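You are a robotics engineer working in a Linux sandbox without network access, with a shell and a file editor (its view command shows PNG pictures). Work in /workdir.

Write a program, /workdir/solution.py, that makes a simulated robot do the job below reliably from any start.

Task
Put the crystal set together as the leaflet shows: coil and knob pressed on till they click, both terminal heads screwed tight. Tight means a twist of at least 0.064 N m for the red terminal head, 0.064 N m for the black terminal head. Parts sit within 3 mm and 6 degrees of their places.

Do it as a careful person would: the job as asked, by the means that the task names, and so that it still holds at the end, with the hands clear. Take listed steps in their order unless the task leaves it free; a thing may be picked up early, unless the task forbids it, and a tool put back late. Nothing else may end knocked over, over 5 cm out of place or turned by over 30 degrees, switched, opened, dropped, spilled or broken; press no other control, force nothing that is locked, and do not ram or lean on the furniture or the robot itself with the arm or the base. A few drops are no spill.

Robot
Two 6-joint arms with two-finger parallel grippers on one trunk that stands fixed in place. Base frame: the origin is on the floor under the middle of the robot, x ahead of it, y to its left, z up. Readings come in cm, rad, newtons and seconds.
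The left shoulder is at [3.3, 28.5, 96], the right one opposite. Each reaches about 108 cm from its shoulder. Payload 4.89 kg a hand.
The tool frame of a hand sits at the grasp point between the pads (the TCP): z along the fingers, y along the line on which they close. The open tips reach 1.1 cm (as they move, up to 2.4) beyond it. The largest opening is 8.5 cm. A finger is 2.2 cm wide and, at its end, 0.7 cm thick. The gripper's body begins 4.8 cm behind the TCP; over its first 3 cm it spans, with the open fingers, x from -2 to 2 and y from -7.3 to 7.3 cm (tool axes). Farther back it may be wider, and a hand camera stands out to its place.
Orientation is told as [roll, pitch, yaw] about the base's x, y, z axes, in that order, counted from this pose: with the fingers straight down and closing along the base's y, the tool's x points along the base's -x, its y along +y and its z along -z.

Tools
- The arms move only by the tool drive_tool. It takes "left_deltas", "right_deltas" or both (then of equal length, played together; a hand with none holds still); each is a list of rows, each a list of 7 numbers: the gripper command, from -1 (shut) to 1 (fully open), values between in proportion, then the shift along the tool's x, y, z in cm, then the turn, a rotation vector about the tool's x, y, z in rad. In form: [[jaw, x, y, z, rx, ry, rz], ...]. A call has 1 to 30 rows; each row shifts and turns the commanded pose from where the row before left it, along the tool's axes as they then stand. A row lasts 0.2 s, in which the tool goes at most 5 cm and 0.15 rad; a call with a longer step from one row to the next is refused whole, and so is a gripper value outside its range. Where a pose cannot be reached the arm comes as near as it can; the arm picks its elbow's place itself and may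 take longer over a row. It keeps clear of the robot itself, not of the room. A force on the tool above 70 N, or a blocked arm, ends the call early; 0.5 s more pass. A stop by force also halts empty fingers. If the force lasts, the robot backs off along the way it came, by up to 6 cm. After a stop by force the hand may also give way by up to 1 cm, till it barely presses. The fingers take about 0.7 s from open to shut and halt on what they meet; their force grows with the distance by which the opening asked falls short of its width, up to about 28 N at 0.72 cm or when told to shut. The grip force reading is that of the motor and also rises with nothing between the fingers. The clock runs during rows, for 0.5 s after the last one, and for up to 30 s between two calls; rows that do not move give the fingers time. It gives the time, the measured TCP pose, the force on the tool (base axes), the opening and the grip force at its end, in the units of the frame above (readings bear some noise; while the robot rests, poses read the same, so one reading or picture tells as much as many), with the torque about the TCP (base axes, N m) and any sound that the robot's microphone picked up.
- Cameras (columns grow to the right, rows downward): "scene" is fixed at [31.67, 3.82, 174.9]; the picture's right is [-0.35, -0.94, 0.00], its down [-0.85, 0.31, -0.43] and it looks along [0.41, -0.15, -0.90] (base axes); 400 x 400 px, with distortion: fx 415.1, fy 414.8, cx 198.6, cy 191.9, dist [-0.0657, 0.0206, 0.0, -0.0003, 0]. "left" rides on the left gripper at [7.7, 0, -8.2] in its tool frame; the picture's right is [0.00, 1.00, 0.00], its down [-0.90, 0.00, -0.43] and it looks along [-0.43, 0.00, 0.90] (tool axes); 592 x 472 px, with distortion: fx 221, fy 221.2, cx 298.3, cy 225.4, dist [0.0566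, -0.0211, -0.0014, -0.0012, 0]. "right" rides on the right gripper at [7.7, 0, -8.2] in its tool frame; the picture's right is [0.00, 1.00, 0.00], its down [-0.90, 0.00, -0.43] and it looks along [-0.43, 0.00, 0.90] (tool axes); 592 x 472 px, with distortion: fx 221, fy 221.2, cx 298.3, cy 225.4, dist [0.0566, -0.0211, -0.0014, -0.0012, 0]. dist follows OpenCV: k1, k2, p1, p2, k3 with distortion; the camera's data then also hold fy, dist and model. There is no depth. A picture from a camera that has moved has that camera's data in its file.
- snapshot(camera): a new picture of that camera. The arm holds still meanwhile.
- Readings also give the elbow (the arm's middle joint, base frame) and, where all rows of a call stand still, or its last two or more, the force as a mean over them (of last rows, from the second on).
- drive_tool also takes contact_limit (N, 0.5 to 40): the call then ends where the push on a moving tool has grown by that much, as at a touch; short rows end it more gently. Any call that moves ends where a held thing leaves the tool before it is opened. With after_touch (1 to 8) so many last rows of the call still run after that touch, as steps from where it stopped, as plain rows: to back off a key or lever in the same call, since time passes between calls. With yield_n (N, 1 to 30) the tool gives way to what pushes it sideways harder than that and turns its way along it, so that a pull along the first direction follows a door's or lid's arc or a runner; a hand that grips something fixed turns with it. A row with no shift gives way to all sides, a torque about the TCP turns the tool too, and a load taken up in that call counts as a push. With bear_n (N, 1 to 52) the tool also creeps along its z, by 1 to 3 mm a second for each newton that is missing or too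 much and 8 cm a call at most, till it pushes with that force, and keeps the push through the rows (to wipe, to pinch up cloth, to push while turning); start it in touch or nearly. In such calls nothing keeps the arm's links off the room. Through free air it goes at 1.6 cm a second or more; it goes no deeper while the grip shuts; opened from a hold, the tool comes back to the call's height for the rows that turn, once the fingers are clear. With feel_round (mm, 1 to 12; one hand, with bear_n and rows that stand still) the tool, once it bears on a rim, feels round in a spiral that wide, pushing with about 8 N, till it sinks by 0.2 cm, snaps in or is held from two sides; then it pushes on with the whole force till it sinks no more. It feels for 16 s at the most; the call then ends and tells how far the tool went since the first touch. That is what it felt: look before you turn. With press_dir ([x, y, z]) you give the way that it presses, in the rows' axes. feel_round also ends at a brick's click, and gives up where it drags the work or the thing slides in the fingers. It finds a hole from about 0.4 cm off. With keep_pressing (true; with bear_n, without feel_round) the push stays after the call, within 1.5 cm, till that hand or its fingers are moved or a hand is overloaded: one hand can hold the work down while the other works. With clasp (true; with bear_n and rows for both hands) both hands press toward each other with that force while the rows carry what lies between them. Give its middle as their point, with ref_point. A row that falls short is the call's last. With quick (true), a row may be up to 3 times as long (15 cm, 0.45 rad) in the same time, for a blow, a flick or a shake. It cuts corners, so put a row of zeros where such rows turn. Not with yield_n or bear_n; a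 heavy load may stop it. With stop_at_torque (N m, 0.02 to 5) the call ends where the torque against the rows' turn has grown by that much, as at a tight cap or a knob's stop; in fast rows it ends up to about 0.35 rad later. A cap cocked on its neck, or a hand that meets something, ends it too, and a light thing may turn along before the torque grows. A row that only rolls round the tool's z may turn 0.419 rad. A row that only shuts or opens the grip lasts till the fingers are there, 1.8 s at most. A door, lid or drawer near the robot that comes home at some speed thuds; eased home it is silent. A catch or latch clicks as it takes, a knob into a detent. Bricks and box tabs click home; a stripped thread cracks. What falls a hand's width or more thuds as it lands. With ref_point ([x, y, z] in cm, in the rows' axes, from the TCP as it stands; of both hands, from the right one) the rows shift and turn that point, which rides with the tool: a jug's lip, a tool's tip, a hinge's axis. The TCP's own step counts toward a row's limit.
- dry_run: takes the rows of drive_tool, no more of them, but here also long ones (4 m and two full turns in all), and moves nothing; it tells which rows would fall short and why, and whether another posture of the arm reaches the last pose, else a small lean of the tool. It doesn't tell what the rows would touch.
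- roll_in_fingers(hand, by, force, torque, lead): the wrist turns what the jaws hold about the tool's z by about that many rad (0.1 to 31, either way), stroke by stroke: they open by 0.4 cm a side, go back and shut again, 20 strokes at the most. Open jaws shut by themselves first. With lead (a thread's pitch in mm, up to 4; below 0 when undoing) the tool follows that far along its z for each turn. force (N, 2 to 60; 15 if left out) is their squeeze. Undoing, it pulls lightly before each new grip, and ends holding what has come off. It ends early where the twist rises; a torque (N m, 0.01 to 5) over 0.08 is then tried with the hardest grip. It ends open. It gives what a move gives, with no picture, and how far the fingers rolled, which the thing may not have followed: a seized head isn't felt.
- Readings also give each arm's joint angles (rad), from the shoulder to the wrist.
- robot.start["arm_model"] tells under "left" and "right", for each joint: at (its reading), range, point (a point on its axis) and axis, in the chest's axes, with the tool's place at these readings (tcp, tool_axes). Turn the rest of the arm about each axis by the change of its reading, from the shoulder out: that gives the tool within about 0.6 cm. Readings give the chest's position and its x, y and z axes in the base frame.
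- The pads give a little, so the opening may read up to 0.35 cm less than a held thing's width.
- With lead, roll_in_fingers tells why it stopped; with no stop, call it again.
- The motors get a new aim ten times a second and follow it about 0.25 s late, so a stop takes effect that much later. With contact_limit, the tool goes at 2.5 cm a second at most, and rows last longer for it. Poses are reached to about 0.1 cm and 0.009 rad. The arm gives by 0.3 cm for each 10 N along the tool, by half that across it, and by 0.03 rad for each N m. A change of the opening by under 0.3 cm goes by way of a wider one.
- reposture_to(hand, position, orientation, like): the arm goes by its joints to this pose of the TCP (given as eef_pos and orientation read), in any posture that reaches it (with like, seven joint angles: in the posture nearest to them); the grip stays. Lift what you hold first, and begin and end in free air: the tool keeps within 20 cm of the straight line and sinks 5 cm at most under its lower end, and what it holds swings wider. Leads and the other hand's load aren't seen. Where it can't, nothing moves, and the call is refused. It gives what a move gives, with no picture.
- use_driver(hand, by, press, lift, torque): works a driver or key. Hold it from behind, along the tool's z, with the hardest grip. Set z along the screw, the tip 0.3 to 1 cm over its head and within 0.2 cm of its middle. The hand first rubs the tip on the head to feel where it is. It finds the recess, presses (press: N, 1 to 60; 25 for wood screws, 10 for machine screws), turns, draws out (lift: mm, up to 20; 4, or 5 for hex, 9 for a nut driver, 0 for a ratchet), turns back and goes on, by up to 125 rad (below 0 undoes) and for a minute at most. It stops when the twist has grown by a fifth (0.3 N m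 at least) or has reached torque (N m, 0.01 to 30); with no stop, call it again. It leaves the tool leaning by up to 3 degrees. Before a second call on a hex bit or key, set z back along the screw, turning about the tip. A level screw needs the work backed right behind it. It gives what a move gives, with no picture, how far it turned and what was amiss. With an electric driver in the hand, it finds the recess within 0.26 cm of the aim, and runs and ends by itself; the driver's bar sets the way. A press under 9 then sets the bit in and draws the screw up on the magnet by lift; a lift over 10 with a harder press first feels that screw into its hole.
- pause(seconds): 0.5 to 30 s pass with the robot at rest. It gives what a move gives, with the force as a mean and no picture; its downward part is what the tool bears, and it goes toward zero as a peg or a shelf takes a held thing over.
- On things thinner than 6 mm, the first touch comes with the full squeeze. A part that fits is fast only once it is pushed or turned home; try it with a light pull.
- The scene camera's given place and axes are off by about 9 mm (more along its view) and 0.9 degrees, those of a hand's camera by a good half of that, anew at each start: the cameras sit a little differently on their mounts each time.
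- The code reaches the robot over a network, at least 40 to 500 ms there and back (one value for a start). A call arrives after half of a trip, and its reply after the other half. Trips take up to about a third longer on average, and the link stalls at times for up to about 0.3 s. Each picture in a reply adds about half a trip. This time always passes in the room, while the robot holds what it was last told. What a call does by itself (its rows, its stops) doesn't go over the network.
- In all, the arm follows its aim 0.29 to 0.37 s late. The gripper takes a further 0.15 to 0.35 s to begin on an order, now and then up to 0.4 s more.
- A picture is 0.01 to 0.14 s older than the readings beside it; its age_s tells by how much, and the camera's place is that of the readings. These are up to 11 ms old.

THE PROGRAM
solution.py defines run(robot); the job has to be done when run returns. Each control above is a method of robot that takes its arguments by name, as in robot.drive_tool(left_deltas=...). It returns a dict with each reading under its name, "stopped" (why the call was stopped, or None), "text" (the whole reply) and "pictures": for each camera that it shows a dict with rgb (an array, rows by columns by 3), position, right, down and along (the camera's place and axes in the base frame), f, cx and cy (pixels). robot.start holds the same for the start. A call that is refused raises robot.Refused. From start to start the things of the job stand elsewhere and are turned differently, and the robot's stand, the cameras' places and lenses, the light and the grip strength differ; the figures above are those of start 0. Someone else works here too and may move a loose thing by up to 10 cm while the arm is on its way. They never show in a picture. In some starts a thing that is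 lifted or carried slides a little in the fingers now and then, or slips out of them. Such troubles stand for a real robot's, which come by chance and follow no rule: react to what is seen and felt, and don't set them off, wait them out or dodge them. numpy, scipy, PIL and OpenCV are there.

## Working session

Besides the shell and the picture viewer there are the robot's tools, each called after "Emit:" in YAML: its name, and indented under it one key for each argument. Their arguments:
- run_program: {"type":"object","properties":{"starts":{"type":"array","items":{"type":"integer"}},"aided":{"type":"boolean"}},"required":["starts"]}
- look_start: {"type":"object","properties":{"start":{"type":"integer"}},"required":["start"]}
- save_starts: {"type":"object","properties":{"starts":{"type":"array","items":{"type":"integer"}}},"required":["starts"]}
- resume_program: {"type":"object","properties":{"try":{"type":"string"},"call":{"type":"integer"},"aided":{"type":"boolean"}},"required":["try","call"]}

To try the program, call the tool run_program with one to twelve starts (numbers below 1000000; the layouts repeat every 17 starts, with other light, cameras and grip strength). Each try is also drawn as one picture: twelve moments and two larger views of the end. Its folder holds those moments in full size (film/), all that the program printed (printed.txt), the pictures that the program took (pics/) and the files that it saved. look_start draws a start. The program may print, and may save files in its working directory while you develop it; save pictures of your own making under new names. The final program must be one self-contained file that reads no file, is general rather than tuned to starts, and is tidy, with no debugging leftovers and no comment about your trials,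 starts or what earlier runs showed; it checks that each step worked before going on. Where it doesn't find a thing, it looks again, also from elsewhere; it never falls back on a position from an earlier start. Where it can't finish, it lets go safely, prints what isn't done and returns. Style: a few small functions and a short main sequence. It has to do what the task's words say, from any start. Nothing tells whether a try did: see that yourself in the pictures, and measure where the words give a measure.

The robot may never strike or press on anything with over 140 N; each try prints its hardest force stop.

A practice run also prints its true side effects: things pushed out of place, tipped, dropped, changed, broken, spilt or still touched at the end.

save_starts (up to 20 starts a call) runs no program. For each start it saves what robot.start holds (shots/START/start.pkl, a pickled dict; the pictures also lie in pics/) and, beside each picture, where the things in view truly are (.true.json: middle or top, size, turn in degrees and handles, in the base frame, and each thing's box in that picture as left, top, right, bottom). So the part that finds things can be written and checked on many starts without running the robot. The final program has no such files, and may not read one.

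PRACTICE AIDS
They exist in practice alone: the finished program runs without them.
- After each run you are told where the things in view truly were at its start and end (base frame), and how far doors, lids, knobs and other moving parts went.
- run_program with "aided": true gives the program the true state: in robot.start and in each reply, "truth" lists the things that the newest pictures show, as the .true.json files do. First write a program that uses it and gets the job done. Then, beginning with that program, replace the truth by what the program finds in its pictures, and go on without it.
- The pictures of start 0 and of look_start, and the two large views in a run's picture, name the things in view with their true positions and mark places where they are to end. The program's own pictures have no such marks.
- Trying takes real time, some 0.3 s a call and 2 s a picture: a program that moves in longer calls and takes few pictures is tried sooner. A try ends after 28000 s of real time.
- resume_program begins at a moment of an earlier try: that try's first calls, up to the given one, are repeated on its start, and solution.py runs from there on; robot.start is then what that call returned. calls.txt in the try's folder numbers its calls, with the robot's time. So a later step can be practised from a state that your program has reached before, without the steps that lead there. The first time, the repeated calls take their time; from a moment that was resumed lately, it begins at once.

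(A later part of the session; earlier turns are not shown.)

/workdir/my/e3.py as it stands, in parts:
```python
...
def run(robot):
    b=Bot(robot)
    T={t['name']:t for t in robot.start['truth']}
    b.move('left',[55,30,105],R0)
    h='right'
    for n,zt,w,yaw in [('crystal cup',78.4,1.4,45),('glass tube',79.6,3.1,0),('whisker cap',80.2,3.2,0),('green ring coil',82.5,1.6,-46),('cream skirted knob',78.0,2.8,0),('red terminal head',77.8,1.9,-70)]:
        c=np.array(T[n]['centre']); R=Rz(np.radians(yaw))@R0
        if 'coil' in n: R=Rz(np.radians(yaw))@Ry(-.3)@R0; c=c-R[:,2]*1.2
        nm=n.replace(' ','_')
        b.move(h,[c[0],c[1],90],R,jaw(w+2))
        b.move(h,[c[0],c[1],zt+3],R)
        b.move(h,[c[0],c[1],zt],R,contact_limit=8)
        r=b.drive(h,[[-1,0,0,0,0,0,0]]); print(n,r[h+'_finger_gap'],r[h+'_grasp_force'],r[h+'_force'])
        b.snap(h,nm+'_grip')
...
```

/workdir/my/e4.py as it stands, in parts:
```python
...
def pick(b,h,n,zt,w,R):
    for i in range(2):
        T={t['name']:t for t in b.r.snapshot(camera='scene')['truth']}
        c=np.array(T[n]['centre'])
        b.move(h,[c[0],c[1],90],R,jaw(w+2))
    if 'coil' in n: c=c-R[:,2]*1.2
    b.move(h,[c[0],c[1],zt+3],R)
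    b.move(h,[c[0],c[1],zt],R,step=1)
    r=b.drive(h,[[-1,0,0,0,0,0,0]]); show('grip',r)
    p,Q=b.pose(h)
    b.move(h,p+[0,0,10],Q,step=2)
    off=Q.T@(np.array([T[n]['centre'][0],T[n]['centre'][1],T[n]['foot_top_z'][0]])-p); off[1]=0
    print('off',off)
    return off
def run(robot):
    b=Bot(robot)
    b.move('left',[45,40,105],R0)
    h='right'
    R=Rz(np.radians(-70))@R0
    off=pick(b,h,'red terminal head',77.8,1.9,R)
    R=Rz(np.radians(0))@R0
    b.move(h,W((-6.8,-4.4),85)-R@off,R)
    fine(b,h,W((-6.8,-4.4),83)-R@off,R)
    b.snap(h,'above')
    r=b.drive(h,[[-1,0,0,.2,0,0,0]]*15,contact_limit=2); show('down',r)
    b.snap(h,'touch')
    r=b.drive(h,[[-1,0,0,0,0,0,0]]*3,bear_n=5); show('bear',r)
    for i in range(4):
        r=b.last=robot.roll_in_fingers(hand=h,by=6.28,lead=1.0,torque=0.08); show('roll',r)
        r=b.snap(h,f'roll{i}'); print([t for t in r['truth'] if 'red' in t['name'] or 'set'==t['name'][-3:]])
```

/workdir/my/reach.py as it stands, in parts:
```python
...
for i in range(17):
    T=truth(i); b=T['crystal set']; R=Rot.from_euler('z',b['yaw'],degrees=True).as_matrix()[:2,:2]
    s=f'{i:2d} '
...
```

```bash
cd /workdir
cat > my/lib0.py <<'EOF'
import numpy as np, pickle, math
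from scipy.spatial.transform import Rotation as Rot
R0=np.diag([-1.,1,-1])
def Rof(o): return Rot.from_euler('xyz',o).as_matrix()@R0
def oof(R): return Rot.from_matrix(R@R0).as_euler('xyz')
def Rz(a): return Rot.from_euler('z',a).as_matrix()
def Ry(a): return Rot.from_euler('y',a).as_matrix()
def Rx(a): return Rot.from_euler('x',a).as_matrix()
def jaw(g): return g/8.5*2-1
class Bot:
    def __init__(s,robot):
        s.r=robot; s.last=robot.start; s.jaw={'left':1.,'right':1.}; s.n=0
        s.cmd={h:s.pose(h) for h in s.jaw}
    def pose(s,h): return np.array(s.last[h+'_eef_pos'],float),Rof(s.last[h+'_orientation'])
    def rows(s,h,p,R,jaw=None,step=4.5,ang=0.14):
        p0,Ra=s.cmd[h]; p=np.array(p,float)
        rv=Rot.from_matrix(Ra.T@R).as_rotvec()
        n=max(1,math.ceil(np.linalg.norm(p-p0)/step),math.ceil(np.linalg.norm(rv)/ang))
        out=[];Rc=Ra
        for i in range(n):
            out.append([s.jaw[h] if jaw is None else jaw,*(Rc.T@(p-p0)/n),*(rv/n)])
            Rc=Rc@Rot.from_rotvec(rv/n).as_matrix()
        return [[float(v) for v in r] for r in out]
    def drive(s,h,rows,**k):
        for i in range(0,len(rows),30):
            s.last=s.r.drive_tool(**{h+'_deltas':rows[i:i+30]},**k)
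            if s.last['stopped']: break
        s.jaw[h]=rows[-1][0]
        p,R=s.cmd[h]
        for r in rows: p=p+R@r[1:4]; R=R@Rot.from_rotvec(r[4:]).as_matrix()
        q,Q=s.pose(h)
        if s.last['stopped'] or 'bear_n' in k or np.linalg.norm(p-q)>.5:
            p=q
            if Rot.from_matrix(R.T@Q).magnitude()>.02: R=Q
        s.cmd[h]=(p,R)
        return s.last
    def move(s,h,p,R,jaw=None,step=4.5,ang=0.14,**k):
        return s.drive(h,s.rows(h,p,R,jaw,step,ang),**k)
    def snap(s,c,name=None):
        r=s.r.snapshot(camera=c)
        s.n+=1
        pickle.dump({k:v for k,v in r.items()},open(f'{name or "snap%03d"%s.n}.pkl','wb'))
        return r
    def show(s,tag,h='right'):
        r=s.last
        t=[l[:90] for l in r['text'].split('\n') if not l.startswith(('left','right_','right j','chest','time_s')) ]
        print(tag,r['time_s'],r[h+'_eef_pos'],r[h+'_orientation'],'F',r[h+'_force'],'T',r[h+'_wrist_torque'],'gap',r[h+'_finger_gap'],r[h+'_grasp_force'],t)
    def tru(s,n,cam='scene'):
        T={t['name']:t for t in s.r.snapshot(camera=cam)['truth']}
        T.update({t['name']:t for t in s.r.snapshot(camera='right')['truth']} if n not in T else {})
        t=T.get(n); print('  truth',t and (n,t['centre'],t['yaw'],t['tilt'],t['foot_top_z'])); return t
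EOF
cat > my/e6.py <<'EOF'
B=np.array([79.10,.47,0]); YB=np.radians(-45.55)
def W(l,z): return B+Rz(YB)@[l[0],l[1],z]
h='right'
def pick(b,n,zt,w,R,squeeze=-1):
    c=np.array(b.tru(n)['centre'])
    b.move(h,[c[0],c[1],90],R,jaw(w+2))
    t=b.tru(n); c=np.array(t['centre'])
    if 'coil' in n: c=c-R[:,2]*1.2
    b.move(h,[c[0],c[1],zt+3],R)
    b.move(h,[c[0],c[1],zt],R,step=1)
    r=b.drive(h,[[squeeze,0,0,0,0,0,0]]); b.show('grip')
    p,Q=b.pose(h)
    b.move(h,b.cmd[h][0]+[0,0,13],R,step=2)
    off=Q.T@(np.array([t['centre'][0],t['centre'][1],t['foot_top_z'][0]])-p); off[1]=0
    return off
def varA(b):
    R=Rz(np.radians(-70))@R0
    off=pick(b,'red terminal head',77.8,1.9,R)
    R=Rz(np.radians(0))@R0
    b.move(h,W((-6.8,-4.4),85)-R@off,R)
    b.move(h,W((-6.8,-4.4),82)-R@off,R)
    b.drive(h,[[-1,0,0,.2,0,0,0]]*15,contact_limit=2); b.show('down')
    op=jaw(2.9); cl=jaw(1.6)
    b.drive(h,[[op,0,0,0,0,0,0]])
    b.move(h,W((-6.8,-4.4),83.55),R)
    b.drive(h,[[op,0,0,0,0,0,-.4]]*7)
    for i in range(9):
        b.drive(h,[[cl,0,0,0,0,0,0]]); b.show('shut')
        n=0
        r=b.drive(h,[[cl,0,0,.005,0,0,.39]]*13,stop_at_torque=0.06); b.show('turn')
        if r['stopped']: break
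        b.drive(h,[[op,0,0,0,0,0,0]])
        b.drive(h,[[op,0,0,0,0,0,-.39]]*13)
        if i%2: b.tru('red terminal head')
    b.drive(h,[[op,0,0,0,0,0,0]]); b.show('open')
    b.tru('red terminal head'); b.tru('crystal set')
    b.move(h,b.cmd[h][0],Rz(np.radians(100))@R0)
    b.drive(h,[[-1,0,0,0,0,0,0]]); b.show('hard')
    for i in range(14):
        b.drive(h,[[-1,0,0,0,0,0,.08]]+[[-1,0,0,0,0,0,0]]*3); b.show('step')
        if i%3==2: b.tru('red terminal head'); b.tru('crystal set')
    b.drive(h,[[op,0,0,0,0,0,0]]); b.move(h,b.cmd[h][0]+[0,0,8],b.cmd[h][1])
def put(b,n,l,z0,off,R,w,press=0):
    b.move(h,W(l,z0+4)-R@off,R)
    b.move(h,W(l,z0+.5)-R@off,R); b.snap(h,n[:5]+'_above')
    d=R.T@[0,0,-1]; j=b.jaw[h]
    b.drive(h,[[j,*(d*.15),0,0,0]]*25,contact_limit=3); b.show('down'); print('  foot',b.pose(h)[0]+b.pose(h)[1]@off)
    if press:
        for i in range(8):
            r=b.drive(h,[[j,*(d*.15),0,0,0]]+[[j,0,0,0,0,0,0]]*2); b.show('press')
            if r[h+'_force'][2]>press: break
        b.move(h,b.pose(h)[0],R); 
    b.snap(h,n[:5]+'_in')
    b.drive(h,[[jaw(w+1.2),0,0,0,0,0,0]]); b.move(h,b.cmd[h][0]+[0,0,7],R,step=2)
    b.tru(n); b.tru('crystal set')
def varB(b):
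    R=R0
    off=pick(b,'cream skirted knob',78.0,3,R); put(b,'cream skirted knob',(.8,-2.8),81.4,off,R,3,35)
    R=Rz(np.radians(45))@R0
    off=pick(b,'crystal cup',78.8,1.4,R); put(b,'crystal cup',(-5.2,1.8),80.6,off,R,1.4)
    R=R0
    off=pick(b,'glass tube',79.6,3.1,R); put(b,'glass tube',(-5.2,1.8),82,off,R,3.1)
    off=pick(b,'whisker cap',80.2,3.2,R); put(b,'whisker cap',(-5.2,1.8),84,off,R,3.2)
    R=Rz(np.radians(-46))@Ry(-.3)@R0
    off=pick(b,'green ring coil',82.5,1.6,R); put(b,'green ring coil',(3.78,3.8),81.4,off,R,1.6,35)
    b.move(h,W((0,0),90),R0); b.snap(h,'final')
def varC(b):
    global h
    h='left'
    t=b.tru('crystal set'); Y=np.radians(t['yaw']); c=np.array(t['centre']); c[2]=82.6
    p=c+Rz(Y)@[3.78,3.8,0]; R=Rz(Y-np.pi)@R0
    b.move(h,p+[0,0,8],R,jaw(4)); b.move(h,p,R,step=2); b.drive(h,[[-1,0,0,0,0,0,0]]); b.show('grip',h)
    d=R.T@np.array([-.9,.0,0])
    for i in range(3):
        b.drive(h,[[-1,*(d*.5),0,0,0]]*3); b.show('drag',h)
    b.tru('crystal set')
    b.drive(h,[[-1,0,0,0,0,0,.05]]*4); b.show('turn',h); b.tru('crystal set')
    for i in range(3):
        b.drive(h,[[-1,0,0,-.3,0,0,0]]+[[-1,0,0,0,0,0,0]]*3); b.show('lift',h)
    b.tru('crystal set')
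    b.drive(h,[[-1,0,0,.3,0,0,0]]*3); b.drive(h,[[jaw(4),0,0,0,0,0,0]]);
    b.move(h,b.cmd[h][0]+[0,0,8],b.cmd[h][1])
    b.move(h,c+Rz(Y)@[3.78,3.8,0]+[-4,0,8],R); t=b.tru('crystal set'); Y=np.radians(t['yaw']); c=np.array(t['centre']); c[2]=82.6
    p=c+Rz(Y)@[3.78,3.8,0]; R=Rz(Y-np.pi)@R0
    b.move(h,p+[0,0,8],R,jaw(4)); b.move(h,p,R,step=2); b.drive(h,[[-1,0,0,0,0,0,0]])
    b.move(h,p+[-5,-1,0],R,step=.7); b.show('drag',h); b.drive(h,[[jaw(4),0,0,0,0,0,0]]); b.move(h,b.cmd[h][0]+[0,0,8],b.cmd[h][1])
def run(robot):
    b=Bot(robot)
    T={t['name']:t for t in robot.start['truth']}
    if T['crystal set']['centre'][0]>85: varC(b)
    else:
        b.move('left',[45,40,105],R0)
        (varA if abs(robot.start['right_eef_pos'][0]-64.45)<.05 else varB)(b)
    print(' '*1500)
EOF
cat my/lib0.py my/e6.py > solution.py
```

```text
(no output)
```

Emit:
run_program:
  starts: [8,25,5]
  aided: true

```text
start 8: the program ran to its end; ended at 128 s after 76 calls; force stops 0; side effects: none; picture: runs/009_start8/film.png
truly, at the start (base frame, cm): crystal set middle [79.1, 0.4, 78.3], turned -46.0 degrees; crystal cup middle [69.5, -2.8, 76.3], turned -178.0 degrees; glass tube middle [56.0, 6.0, 77.1], turned 21.0 degrees; whisker cap middle [68.3, 14.4, 78.0], turned -46.0 degrees; green ring coil middle [93.4, -10.1, 79.8], turned -46.0 degrees; cream skirted knob middle [85.8, -18.4, 76.1], turned -91.0 degrees; red terminal head middle [63.5, 15.4, 75.9], turned -113.0 degrees; black terminal head middle [59.0, -11.0, 74.8], turned 80.0 degrees; blue t-shirt middle [48.4, 32.6, 78.8]; yellow duster middle [70.0, 47.9, 75.8]; wash basket middle [47.4, 30.4, 76.5], turned -135.0 degrees; crystal set leaflet middle [99.4, 26.1, 87.3],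 turned -43.0 degrees
truly, at the end (base frame, cm): crystal set middle [79.1, 0.4, 78.3], turned -46.0 degrees; crystal cup middle [69.5, -2.8, 76.3], turned -178.0 degrees; glass tube middle [56.0, 6.0, 77.1], turned 21.0 degrees; whisker cap middle [68.3, 14.4, 78.0], turned -46.0 degrees; green ring coil middle [93.4, -10.1, 79.8], turned -46.0 degrees; cream skirted knob middle [85.8, -18.4, 76.1], turned -91.0 degrees; red terminal head middle [71.2, 2.2, 81.2], turned -43.0 degrees; black terminal head middle [59.0, -11.0, 74.8], turned 80.0 degrees; teal job board middle [77.6, -1.0, 75.8], turned -46.0 degrees; blue t-shirt middle [48.4, 32.6, 78.8]; wash basket middle [47.4, 30.4, 76.5], turned -135.0 degrees; crystal set leaflet middle [99.4, 26.1, 87.3], turned -43.0 degrees; yellow duster middle [70.0, 47.9, 75.8]
1.138] F [0.6, 0.1, 0.3] T [-0.03, 0.03, 0.11] gap 1.84 23.7 []
step 116.3 [71.18, 2.24, 82.45] [0.0, 0.0, 1.058] F [-0.4, 0.9, 0.4] T [0.0, 0.0, 0.1] gap 1.84 24.1 []
  truth ('red terminal head', [71.2, 2.2, 81.2], -43.0, 0, [80.4, 82.1])
  truth ('crystal set', [79.1, 0.4, 78.3], -46.0, 0, [75.1, 81.5])
step 118.2 [71.19, 2.25, 82.46] [0.0, 0.0, 0.981] F [-0.6, 0.2, -0.4] T [0.02, 0.01, 0.12] gap 1.91 23.5 []
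step 119.8 [71.17, 2.23, 82.46] [0.0, 0.002, 0.901] F [-1.2, -0.9, -1.3] T [-0.04, 0.08, 0.1] gap 1.91 23.9 []
step 121.4 [71.21, 2.28, 82.46] [0.002, 0.002, 0.822] F [-0.4, -1.0, 0.5] T [0.03, 0.0, 0.17] gap 1.91 23.6 []
  truth ('red terminal head', [71.2, 2.2, 81.2], -44.0, 0, [80.4, 82.1])
  truth ('crystal set', [79.1, 0.4, 78.3], -46.0, 0, [75.1, 81.5])
step 123.4 [71.22, 2.28, 82.46] [0.002, 0.002, 0.744] F [0.6, 0.5, 0.4] T [-0.05, 0.0, 0.09] gap 1.91 23.9 []
step 124.9 [71.23, 2.28, 82.46] [0.0, 0.002, 0.658] F [0.9, 0.3, -0.2] T [-0.02, -0.08, 0.07] gap 1.91 23.6 []

start 25: the program ran to its end; ended at 150 s after 101 calls; force stops 0; side effects: none; picture: runs/009_start25/film.png
truly, at the start (base frame, cm): crystal set middle [79.1, 0.4, 78.3], turned -46.0 degrees; crystal cup middle [69.5, -2.8, 76.3], turned -178.0 degrees; glass tube middle [56.0, 6.0, 77.1], turned 21.0 degrees; whisker cap middle [68.3, 14.4, 78.0], turned -46.0 degrees; green ring coil middle [93.4, -10.1, 79.8], turned -46.0 degrees; cream skirted knob middle [85.8, -18.4, 76.1], turned -91.0 degrees; red terminal head middle [63.5, 15.4, 75.9], turned -113.0 degrees; black terminal head middle [59.0, -11.0, 74.8], turned 80.0 degrees; blue t-shirt middle [48.4, 32.6, 78.8]; wash basket middle [47.4, 30.4, 76.5], turned -135.0 degrees; yellow duster middle [70.0, 47.9, 75.8]; teal job board middle [77.6, -1.0, 75.8], turned -46.0 degrees; crystal set leaflet middle [99.4, 26.1, 87.3], turned -43.0 degrees
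truly, at the end (base frame, cm): crystal set middle [79.1, 0.4, 78.3], turned -46.0 degrees; crystal cup middle [76.4, 5.3, 81.3], turned -164.0 degrees; glass tube middle [76.7, 5.4, 81.9], turned 22.0 degrees; whisker cap middle [76.8, 5.5, 84.2], turned -46.0 degrees; green ring coil middle [84.4, 0.3, 84.8], turned -46.0 degrees; cream skirted knob middle [77.6, -2.1, 81.3], turned -91.0 degrees; red terminal head middle [63.5, 15.4, 75.9], turned -113.0 degrees; black terminal head middle [59.0, -11.0, 74.8], turned 80.0 degrees; teal job board middle [77.6, -1.0, 75.8], turned -46.0 degrees; blue t-shirt middle [48.4, 32.6, 78.8]; wash basket middle [47.4, 30.4, 76.5], turned -135.0 degrees; crystal set leaflet middle [99.4, 26.1, 87.3], turned -43.0 degrees; yellow duster middle [70.0, 47.9, 75.8]
] F [1.9, 0.8, 1.8] T [0.07, -0.16, 0.02] gap 1.38 35.6 []
press 130.0 [84.09, 0.64, 87.96] [0.005, -0.303, -0.801] F [1.0, 0.3, 2.3] T [0.0, -0.12, -0.04] gap 1.38 36.1 []
press 131.7 [84.1, 0.64, 87.91] [0.003, -0.303, -0.801] F [1.4, -1.0, 3.4] T [0.0, -0.02, 0.04] gap 1.38 35.7 []
press 133.4 [84.1, 0.66, 87.61] [0.002, -0.304, -0.801] F [0.3, 0.0, 2.7] T [0.01, -0.06, 0.01] gap 1.38 35.7 []
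press 135.0 [84.1, 0.67, 87.57] [0.004, -0.304, -0.801] F [0.5, 0.0, 3.3] T [0.0, -0.03, 0.03] gap 1.38 36.2 []
press 136.7 [84.11, 0.66, 87.51] [0.004, -0.304, -0.801] F [0.8, -0.3, 6.1] T [-0.08, -0.03, -0.02] gap 1.38 36.0 []
press 138.3 [84.1, 0.66, 87.46] [0.003, -0.306, -0.801] F [0.4, -0.6, 6.5] T [-0.05, -0.01, -0.04] gap 1.38 36.3 []
press 140.0 [84.09, 0.66, 87.44] [0.003, -0.306, -0.801] F [0.4, -0.2, 6.9] T [-0.06, -0.03, -0.03] gap 1.38 35.3 []
  truth ('green ring coil', [84.4, 0.3, 84.8], -46.0, 0, [80.4, 89.2])
  truth ('crystal set', [79.1, 0.4, 78.3], -46.0, 0, [75.1, 81.5])

start 5: the program ran to its end; ended at 34 s after 25 calls; force stops 0; side effects: none; picture: runs/009_start5/film.png
truly, at the start (base frame, cm): crystal set middle [90.8, 10.5, 78.3], turned 115.0 degrees; crystal cup middle [75.9, -8.1, 76.3], turned 129.0 degrees; glass tube middle [69.7, 10.2, 77.1], turned -35.0 degrees; whisker cap middle [75.2, 20.2, 78.0], turned -45.0 degrees; green ring coil middle [100.7, -3.8, 79.8], turned -45.0 degrees; cream skirted knob middle [77.4, 2.7, 76.1], turned 17.0 degrees; red terminal head middle [81.7, -9.9, 75.9], turned -60.0 degrees; black terminal head middle [81.7, -18.1, 74.9], turned 139.0 degrees; blue t-shirt middle [55.5, 39.6, 78.8]; wash basket middle [54.4, 37.5, 76.5], turned -135.0 degrees; yellow duster middle [77.1, 55.0, 75.8]
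truly, at the end (base frame, cm): crystal set middle [81.2, 8.6, 78.3], turned 105.0 degrees; crystal cup middle [75.9, -8.1, 76.3], turned 129.0 degrees; glass tube middle [69.7, 10.2, 77.1], turned -35.0 degrees; whisker cap middle [75.2, 20.2, 78.0], turned -45.0 degrees; green ring coil middle [100.7, -3.8, 79.8], turned -45.0 degrees; cream skirted knob middle [73.5, 1.6, 76.1], turned 25.0 degrees; red terminal head middle [81.7, -9.9, 75.9], turned -60.0 degrees; black terminal head middle [81.7, -18.1, 74.9], turned 139.0 degrees; teal job board middle [84.7, 5.0, 75.8], turned -45.0 degrees; crystal set leaflet middle [109.8, 23.6, 87.3], turned -44.0 degrees; blue t-shirt middle [55.5, 39.6, 78.8]; wash basket middle [54.4, 37.5, 76.5], turned -135.0 degrees
[6.7, -0.6, -0.5] T [0.01, -0.29, 0.17] gap 2.0 28.8 []
drag 10.3 [81.81, 12.38, 82.58] [0.007, -0.002, -1.127] F [5.3, 0.0, 0.5] T [-0.05, 0.11, 0.06] gap 2.0 29.1 []
  truth ('crystal set', [86.9, 10.4, 78.3], 115.0, 0, [75.1, 81.5])
turn 12.2 [81.66, 12.43, 82.6] [0.002, 0.002, -1.314] F [1.0, 2.5, 0.0] T [0.01, 0.08, 0.71] gap 2.16 28.6 []
  truth ('crystal set', [86.6, 10.0, 78.3], 109.0, 0, [75.1, 81.5])
lift 14.1 [81.66, 12.43, 82.65] [0.002, 0.002, -1.321] F [1.8, 2.9, -4.0] T [0.04, -0.1, 0.51] gap 2.03 28.2 []
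lift 15.7 [81.62, 12.38, 82.87] [-0.002, 0.005, -1.328] F [0.6, 1.3, -8.2] T [0.13, 0.07, 0.27] gap 2.01 28.8 []
lift 17.4 [81.65, 12.39, 83.2] [-0.004, 0.005, -1.332] F [0.3, -0.1, -8.5] T [0.1, 0.15, 0.09] gap 2.01 28.7 []
  truth ('crystal set', [86.2, 9.5, 78.6], 104.0, 2, [75.0, 82.2])
  truth ('crystal set', [86.2, 9.5, 78.3], 104.0, 0, [75.1, 81.5])
drag 30.8 [76.57, 11.27, 82.52] [0.009, -0.002, -1.32] F [3.9, -0.1, -0.3] T [0.08, -0.03, 0.27] gap 1.99 28.6 []
```

```bash
cd /workdir; for D in runs/009*; do echo $D; cat $D/printed.txt | tr -d "'," | sed 's/ *$//'; done
```

```text
runs/009_start25
  truth (cream skirted knob [85.8 -18.4 76.1] -91.0 0 [75.1 77.1])
  truth (cream skirted knob [85.8 -18.4 76.1] -91.0 0 [75.1 77.1])
grip 11.0 [85.77 -18.42 77.95] [0.0 0.0 0.0] F [-0.6 -0.1 -0.4] T [0.0 -0.01 0.02] gap 3.02 35.9 []
down 19.8 [77.64 -2.1 83.85] [0.0 0.0 0.0] F [-0.6 -0.9 -0.3] T [-0.04 -0.01 0.0] gap 3.02 35.9 [stopped in row 9 (right hand): the force on the tool changed by as much as was asked; the ]
  foot [77.67 -2.1  81.  ]
press 21.4 [77.67 -2.1 83.81] [-0.002 0.004 0.0] F [-2.8 -2.5 1.6] T [-0.04 0.07 -0.01] gap 3.02 35.8 []
press 23.1 [77.63 -2.08 83.6] [-0.001 0.0 0.0] F [0.6 -2.6 0.2] T [-0.05 -0.02 0.01] gap 3.02 35.4 []
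press 24.7 [77.65 -2.09 83.45] [0.0 0.0 0.0] F [0.6 -1.1 0.5] T [-0.02 -0.01 0.01] gap 3.02 36.0 []
press 26.4 [77.62 -2.09 83.27] [-0.001 -0.002 0.0] F [0.9 -3.2 1.6] T [-0.06 -0.04 -0.02] gap 3.02 36.0 []
press 28.1 [77.64 -2.1 83.25] [-0.001 0.002 0.0] F [-2.1 -2.5 2.3] T [-0.01 0.03 0.03] gap 3.02 36.0 []
press 29.7 [77.63 -2.11 83.16] [0.0 0.0 0.0] F [-1.0 -1.7 3.6] T [-0.05 0.02 0.01] gap 3.02 35.5 [heard: snap]
press 31.3 [77.63 -2.11 83.16] [0.0 -0.002 0.0] F [0.1 -3.9 5.3] T [-0.04 0.04 -0.03] gap 3.02 35.4 []
press 32.9 [77.63 -2.11 83.16] [0.0 -0.002 0.0] F [-1.9 -2.3 8.5] T [-0.06 0.1 0.01] gap 3.02 35.5 []
  truth (cream skirted knob [77.6 -2.1 81.3] -91.0 0 [80.3 82.3])
  truth (crystal set [79.1 0.4 78.3] -46.0 0 [75.1 81.5])
  truth (crystal cup [69.5 -2.8 76.3] -178.0 0 [75.1 77.4])
  truth (crystal cup [69.5 -2.8 76.3] -178.0 0 [75.1 77.4])
grip 49.0 [69.55 -2.74 78.31] [0.002 -0.002 0.785] F [-0.1 -0.4 0.8] T [-0.04 0.0 0.0] gap 1.41 35.6 []
down 57.3 [76.82 5.61 83.72] [0.002 0.0 0.785] F [-0.6 -1.5 0.4] T [-0.03 0.03 0.01] gap 1.41 35.4 [stopped in row 8 (right hand): the force on the tool changed by as much as was asked; the ]
  foot [76.75590123  5.55502736 80.51018902]
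  truth (crystal cup [76.4 5.2 81.3] -164.0 29 [79.9 82.7])
  truth (crystal set [79.1 0.4 78.3] -46.0 0 [75.1 81.5])
  truth (glass tube [56.0 6.0 77.1] 21.0 0 [75.1 79.1])
  truth (glass tube [56.0 6.0 77.1] 21.0 0 [75.1 79.1])
grip 71.5 [55.93 6.16 79.67] [0.002 -0.002 0.002] F [-0.8 -0.3 0.5] T [0.02 -0.01 0.03] gap 3.08 35.7 []
down 80.1 [76.86 5.09 86.55] [0.002 -0.002 0.002] F [0.0 0.1 -0.4] T [-0.02 -0.04 0.0] gap 3.08 35.8 [stopped in row 6 (right hand): the force on the tool changed by as much as was asked; the ]
  foot [76.92966076  5.09927894 81.98033856]
  truth (glass tube [76.7 5.3 81.9] 23.0 0 [79.9 83.9])
  truth (crystal set [79.1 0.4 78.3] -46.0 0 [75.1 81.5])
  truth (whisker cap [68.3 14.4 78.0] -46.0 0 [75.9 80.1])
  truth (whisker cap [68.3 14.4 78.0] -46.0 0 [75.9 80.1])
grip 93.6 [68.61 14.3 80.06] [0.005 -0.002 0.002] F [-2.2 1.3 3.7] T [-0.01 0.05 -0.04] gap 3.21 35.4 []
down 104.5 [77.09 5.43 86.27] [0.002 0.003 0.002] F [-0.3 -1.2 0.3] T [0.0 -0.03 0.05] gap 3.21 35.9 [stopped in row 20 (right hand): the force on the tool changed by as much as was asked; the]
  foot [76.75938727  5.43765843 82.11115821]
  truth (whisker cap [76.8 5.5 84.2] -46.0 0 [82.1 86.3])
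  truth (crystal set [79.1 0.4 78.3] -46.0 0 [75.1 81.5])
  truth (green ring coil [93.4 -10.1 79.8] -46.0 0 [75.4 84.2])
  truth (green ring coil [93.4 -10.1 79.8] -46.0 0 [75.4 84.2])
grip 118.0 [93.09 -9.78 82.41] [0.002 -0.302 -0.799] F [0.6 0.7 0.0] T [0.01 -0.07 0.02] gap 1.38 35.8 []
down 126.7 [84.11 0.64 87.92] [0.003 -0.302 -0.801] F [0.7 0.4 -1.3] T [0.06 -0.06 -0.01] gap 1.38 36.1 [stopped in row 9 (right hand): the force on the tool changed by as much as was asked; the ]
  foot [84.43477858  0.33434527 80.91004429]
press 128.3 [84.07 0.62 87.96] [0.007 -0.303 -0.801] F [1.9 0.8 1.8] T [0.07 -0.16 0.02] gap 1.38 35.6 []
press 130.0 [84.09 0.64 87.96] [0.005 -0.303 -0.801] F [1.0 0.3 2.3] T [0.0 -0.12 -0.04] gap 1.38 36.1 []
press 131.7 [84.1 0.64 87.91] [0.003 -0.303 -0.801] F [1.4 -1.0 3.4] T [0.0 -0.02 0.04] gap 1.38 35.7 []
press 133.4 [84.1 0.66 87.61] [0.002 -0.304 -0.801] F [0.3 0.0 2.7] T [0.01 -0.06 0.01] gap 1.38 35.7 []
press 135.0 [84.1 0.67 87.57] [0.004 -0.304 -0.801] F [0.5 0.0 3.3] T [0.0 -0.03 0.03] gap 1.38 36.2 []
press 136.7 [84.11 0.66 87.51] [0.004 -0.304 -0.801] F [0.8 -0.3 6.1] T [-0.08 -0.03 -0.02] gap 1.38 36.0 []
press 138.3 [84.1 0.66 87.46] [0.003 -0.306 -0.801] F [0.4 -0.6 6.5] T [-0.05 -0.01 -0.04] gap 1.38 36.3 []
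press 140.0 [84.09 0.66 87.44] [0.003 -0.306 -0.801] F [0.4 -0.2 6.9] T [-0.06 -0.03 -0.03] gap 1.38 35.3 []
  truth (green ring coil [84.4 0.3 84.8] -46.0 0 [80.4 89.2])
  truth (crystal set [79.1 0.4 78.3] -46.0 0 [75.1 81.5])

runs/009_start5
  truth (crystal set [90.8 10.5 78.3] 115.0 0 [75.1 81.5])
grip 6.0 [85.6 12.37 82.58] [0.004 0.002 -1.131] F [2.1 0.0 0.4] T [-0.02 -0.13 0.02] gap 2.0 29.1 []
drag 7.5 [84.49 12.32 82.54] [0.009 -0.004 -1.125] F [8.2 0.1 0.5] T [0.14 -0.16 0.15] gap 2.0 28.8 []
drag 8.9 [83.05 12.33 82.57] [0.007 -0.002 -1.127] F [6.7 -0.6 -0.5] T [0.01 -0.29 0.17] gap 2.0 28.8 []
drag 10.3 [81.81 12.38 82.58] [0.007 -0.002 -1.127] F [5.3 0.0 0.5] T [-0.05 0.11 0.06] gap 2.0 29.1 []
  truth (crystal set [86.9 10.4 78.3] 115.0 0 [75.1 81.5])
turn 12.2 [81.66 12.43 82.6] [0.002 0.002 -1.314] F [1.0 2.5 0.0] T [0.01 0.08 0.71] gap 2.16 28.6 []
  truth (crystal set [86.6 10.0 78.3] 109.0 0 [75.1 81.5])
lift 14.1 [81.66 12.43 82.65] [0.002 0.002 -1.321] F [1.8 2.9 -4.0] T [0.04 -0.1 0.51] gap 2.03 28.2 []
lift 15.7 [81.62 12.38 82.87] [-0.002 0.005 -1.328] F [0.6 1.3 -8.2] T [0.13 0.07 0.27] gap 2.01 28.8 []
lift 17.4 [81.65 12.39 83.2] [-0.004 0.005 -1.332] F [0.3 -0.1 -8.5] T [0.1 0.15 0.09] gap 2.01 28.7 []
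  truth (crystal set [86.2 9.5 78.6] 104.0 2 [75.0 82.2])
  truth (crystal set [86.2 9.5 78.3] 104.0 0 [75.1 81.5])
drag 30.8 [76.57 11.27 82.52] [0.009 -0.002 -1.32] F [3.9 -0.1 -0.3] T [0.08 -0.03 0.27] gap 1.99 28.6 []

runs/009_start8
  truth (red terminal head [63.5 15.4 75.9] -113.0 0 [75.1 76.7])
  truth (red terminal head [63.5 15.4 75.9] -113.0 0 [75.1 76.7])
grip 9.9 [63.52 15.33 77.73] [-0.003 0.002 -1.225] F [1.1 1.0 0.3] T [0.02 -0.03 0.02] gap 1.86 23.9 []
down 18.0 [71.23 2.24 83.32] [0.0 0.0 0.003] F [1.1 0.0 0.6] T [-0.02 -0.02 0.04] gap 1.86 24.3 [stopped in row 9 (right hand): the force on the tool changed by as much as was asked; the ]
shut 23.9 [71.22 2.23 83.56] [0.003 -0.002 2.798] F [0.6 -0.1 -0.4] T [-0.02 -0.01 -0.04] gap 1.86 9.3 []
turn 27.2 [71.2 2.25 83.49] [-0.002 0.002 -2.274] F [0.1 0.4 2.4] T [0.0 -0.01 0.03] gap 1.86 9.0 []
shut 33.8 [71.26 2.22 83.41] [-0.002 -0.004 2.805] F [0.7 -0.6 0.5] T [-0.07 -0.02 0.0] gap 1.9 9.3 []
turn 37.2 [71.22 2.29 83.35] [-0.002 0.002 -2.274] F [-0.2 0.3 1.0] T [-0.02 -0.02 0.0] gap 1.9 8.5 []
  truth (red terminal head [71.2 2.2 81.6] 96.0 0 [80.8 82.4])
shut 43.5 [71.29 2.22 83.35] [0.004 -0.002 2.803] F [0.6 0.0 -0.6] T [0.0 0.0 0.0] gap 1.87 9.1 []
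turn 46.9 [71.26 2.29 83.3] [-0.004 0.005 -2.269] F [0.0 2.5 2.4] T [0.03 -0.01 -0.02] gap 1.87 9.6 []
shut 53.2 [71.23 2.27 83.11] [0.0 -0.003 2.801] F [0.1 -1.1 0.6] T [0.01 -0.01 -0.02] gap 1.86 9.9 []
turn 56.6 [71.21 2.27 83.03] [-0.005 0.0 -2.274] F [-2.5 1.0 0.5] T [-0.01 -0.02 -0.01] gap 1.86 9.2 []
  truth (red terminal head [71.2 2.3 81.5] -124.0 0 [80.6 82.3])
shut 63.2 [71.27 2.23 83.04] [0.003 0.002 2.801] F [0.2 0.6 -0.8] T [0.02 0.0 0.0] gap 1.86 6.8 []
turn 66.6 [71.24 2.3 83.01] [0.0 0.005 -2.271] F [0.0 3.1 -0.2] T [0.05 0.0 0.05] gap 1.86 7.3 []
shut 72.7 [71.21 2.24 82.97] [-0.002 -0.003 2.803] F [-0.3 -0.1 0.2] T [0.0 0.0 0.01] gap 1.88 8.9 []
turn 76.0 [71.18 2.26 82.91] [0.002 0.005 -2.274] F [-0.5 -0.2 4.6] T [0.01 -0.01 0.0] gap 1.88 8.8 []
  truth (red terminal head [71.2 2.3 81.3] 15.0 0 [80.5 82.2])
shut 83.0 [71.25 2.21 82.76] [-0.002 -0.003 2.799] F [0.4 0.0 -0.9] T [0.01 -0.01 0.02] gap 1.89 8.6 []
turn 86.4 [71.23 2.28 82.7] [-0.002 0.0 -2.272] F [2.1 0.6 2.4] T [0.03 0.0 0.0] gap 1.89 8.8 []
shut 92.5 [71.23 2.25 82.57] [0.002 -0.002 2.803] F [-0.3 0.6 0.1] T [0.05 0.01 0.01] gap 1.86 6.8 []
turn 94.5 [71.26 2.29 82.56] [0.002 -0.003 0.696] F [0.2 0.4 1.0] T [0.02 0.02 -0.03] gap 1.91 8.9 [stopped in row 8 (right hand): the torque grew by the amount asked; the commanded pose is ]
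open 95.9 [71.17 2.27 82.52] [0.002 -0.003 0.728] F [-0.3 -0.6 -0.6] T [0.0 0.02 -0.01] gap 2.91 0.2 []
  truth (red terminal head [71.2 2.2 81.2] -40.0 0 [80.4 82.1])
  truth (crystal set [79.1 0.4 78.3] -46.0 0 [75.1 81.5])
hard 100.4 [71.19 2.26 82.5] [0.002 -0.002 1.773] F [-0.5 -0.1 0.1] T [0.0 -0.03 0.07] gap 1.85 23.5 []
step 102.0 [71.19 2.25 82.5] [0.0 -0.002 1.696] F [0.7 0.4 -0.8] T [0.02 0.01 0.04] gap 1.85 23.8 []
step 103.5 [71.19 2.26 82.48] [-0.002 -0.001 1.621] F [-0.8 -0.6 -0.8] T [0.01 -0.05 0.23] gap 1.85 23.9 []
step 105.1 [71.19 2.26 82.48] [-0.002 -0.002 1.543] F [-0.6 -0.1 0.5] T [-0.02 0.01 0.18] gap 1.83 23.5 []
  truth (red terminal head [71.2 2.2 81.2] -44.0 0 [80.4 82.1])
  truth (crystal set [79.1 0.4 78.3] -46.0 0 [75.1 81.5])
step 107.1 [71.18 2.25 82.46] [0.0 -0.002 1.461] F [-0.6 -0.2 -0.1] T [0.0 0.01 0.17] gap 1.88 24.0 []
step 108.6 [71.18 2.25 82.45] [0.0 0.0 1.382] F [0.8 0.5 -0.2] T [-0.04 0.05 0.15] gap 1.88 23.9 []
step 110.2 [71.18 2.25 82.45] [0.0 0.001 1.3] F [0.5 0.8 0.4] T [0.01 -0.02 0.07] gap 1.88 23.9 []
  truth (red terminal head [71.2 2.2 81.2] -43.0 0 [80.4 82.1])
  truth (crystal set [79.1 0.4 78.3] -46.0 0 [75.1 81.5])
step 112.2 [71.18 2.25 82.45] [0.0 0.0 1.217] F [0.8 0.6 0.0] T [-0.01 0.0 0.12] gap 1.88 23.6 []
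step 113.8 [71.18 2.25 82.45] [0.0 0.0 1.138] F [0.6 0.1 0.3] T [-0.03 0.03 0.11] gap 1.84 23.7 []
step 116.3 [71.18 2.24 82.45] [0.0 0.0 1.058] F [-0.4 0.9 0.4] T [0.0 0.0 0.1] gap 1.84 24.1 []
  truth (red terminal head [71.2 2.2 81.2] -43.0 0 [80.4 82.1])
  truth (crystal set [79.1 0.4 78.3] -46.0 0 [75.1 81.5])
step 118.2 [71.19 2.25 82.46] [0.0 0.0 0.981] F [-0.6 0.2 -0.4] T [0.02 0.01 0.12] gap 1.91 23.5 []
step 119.8 [71.17 2.23 82.46] [0.0 0.002 0.901] F [-1.2 -0.9 -1.3] T [-0.04 0.08 0.1] gap 1.91 23.9 []
step 121.4 [71.21 2.28 82.46] [0.002 0.002 0.822] F [-0.4 -1.0 0.5] T [0.03 0.0 0.17] gap 1.91 23.6 []
  truth (red terminal head [71.2 2.2 81.2] -44.0 0 [80.4 82.1])
  truth (crystal set [79.1 0.4 78.3] -46.0 0 [75.1 81.5])
step 123.4 [71.22 2.28 82.46] [0.002 0.002 0.744] F [0.6 0.5 0.4] T [-0.05 0.0 0.09] gap 1.91 23.9 []
step 124.9 [71.23 2.28 82.46] [0.0 0.002 0.658] F [0.9 0.3 -0.2] T [-0.02 -0.08 0.07] gap 1.91 23.6 []
```

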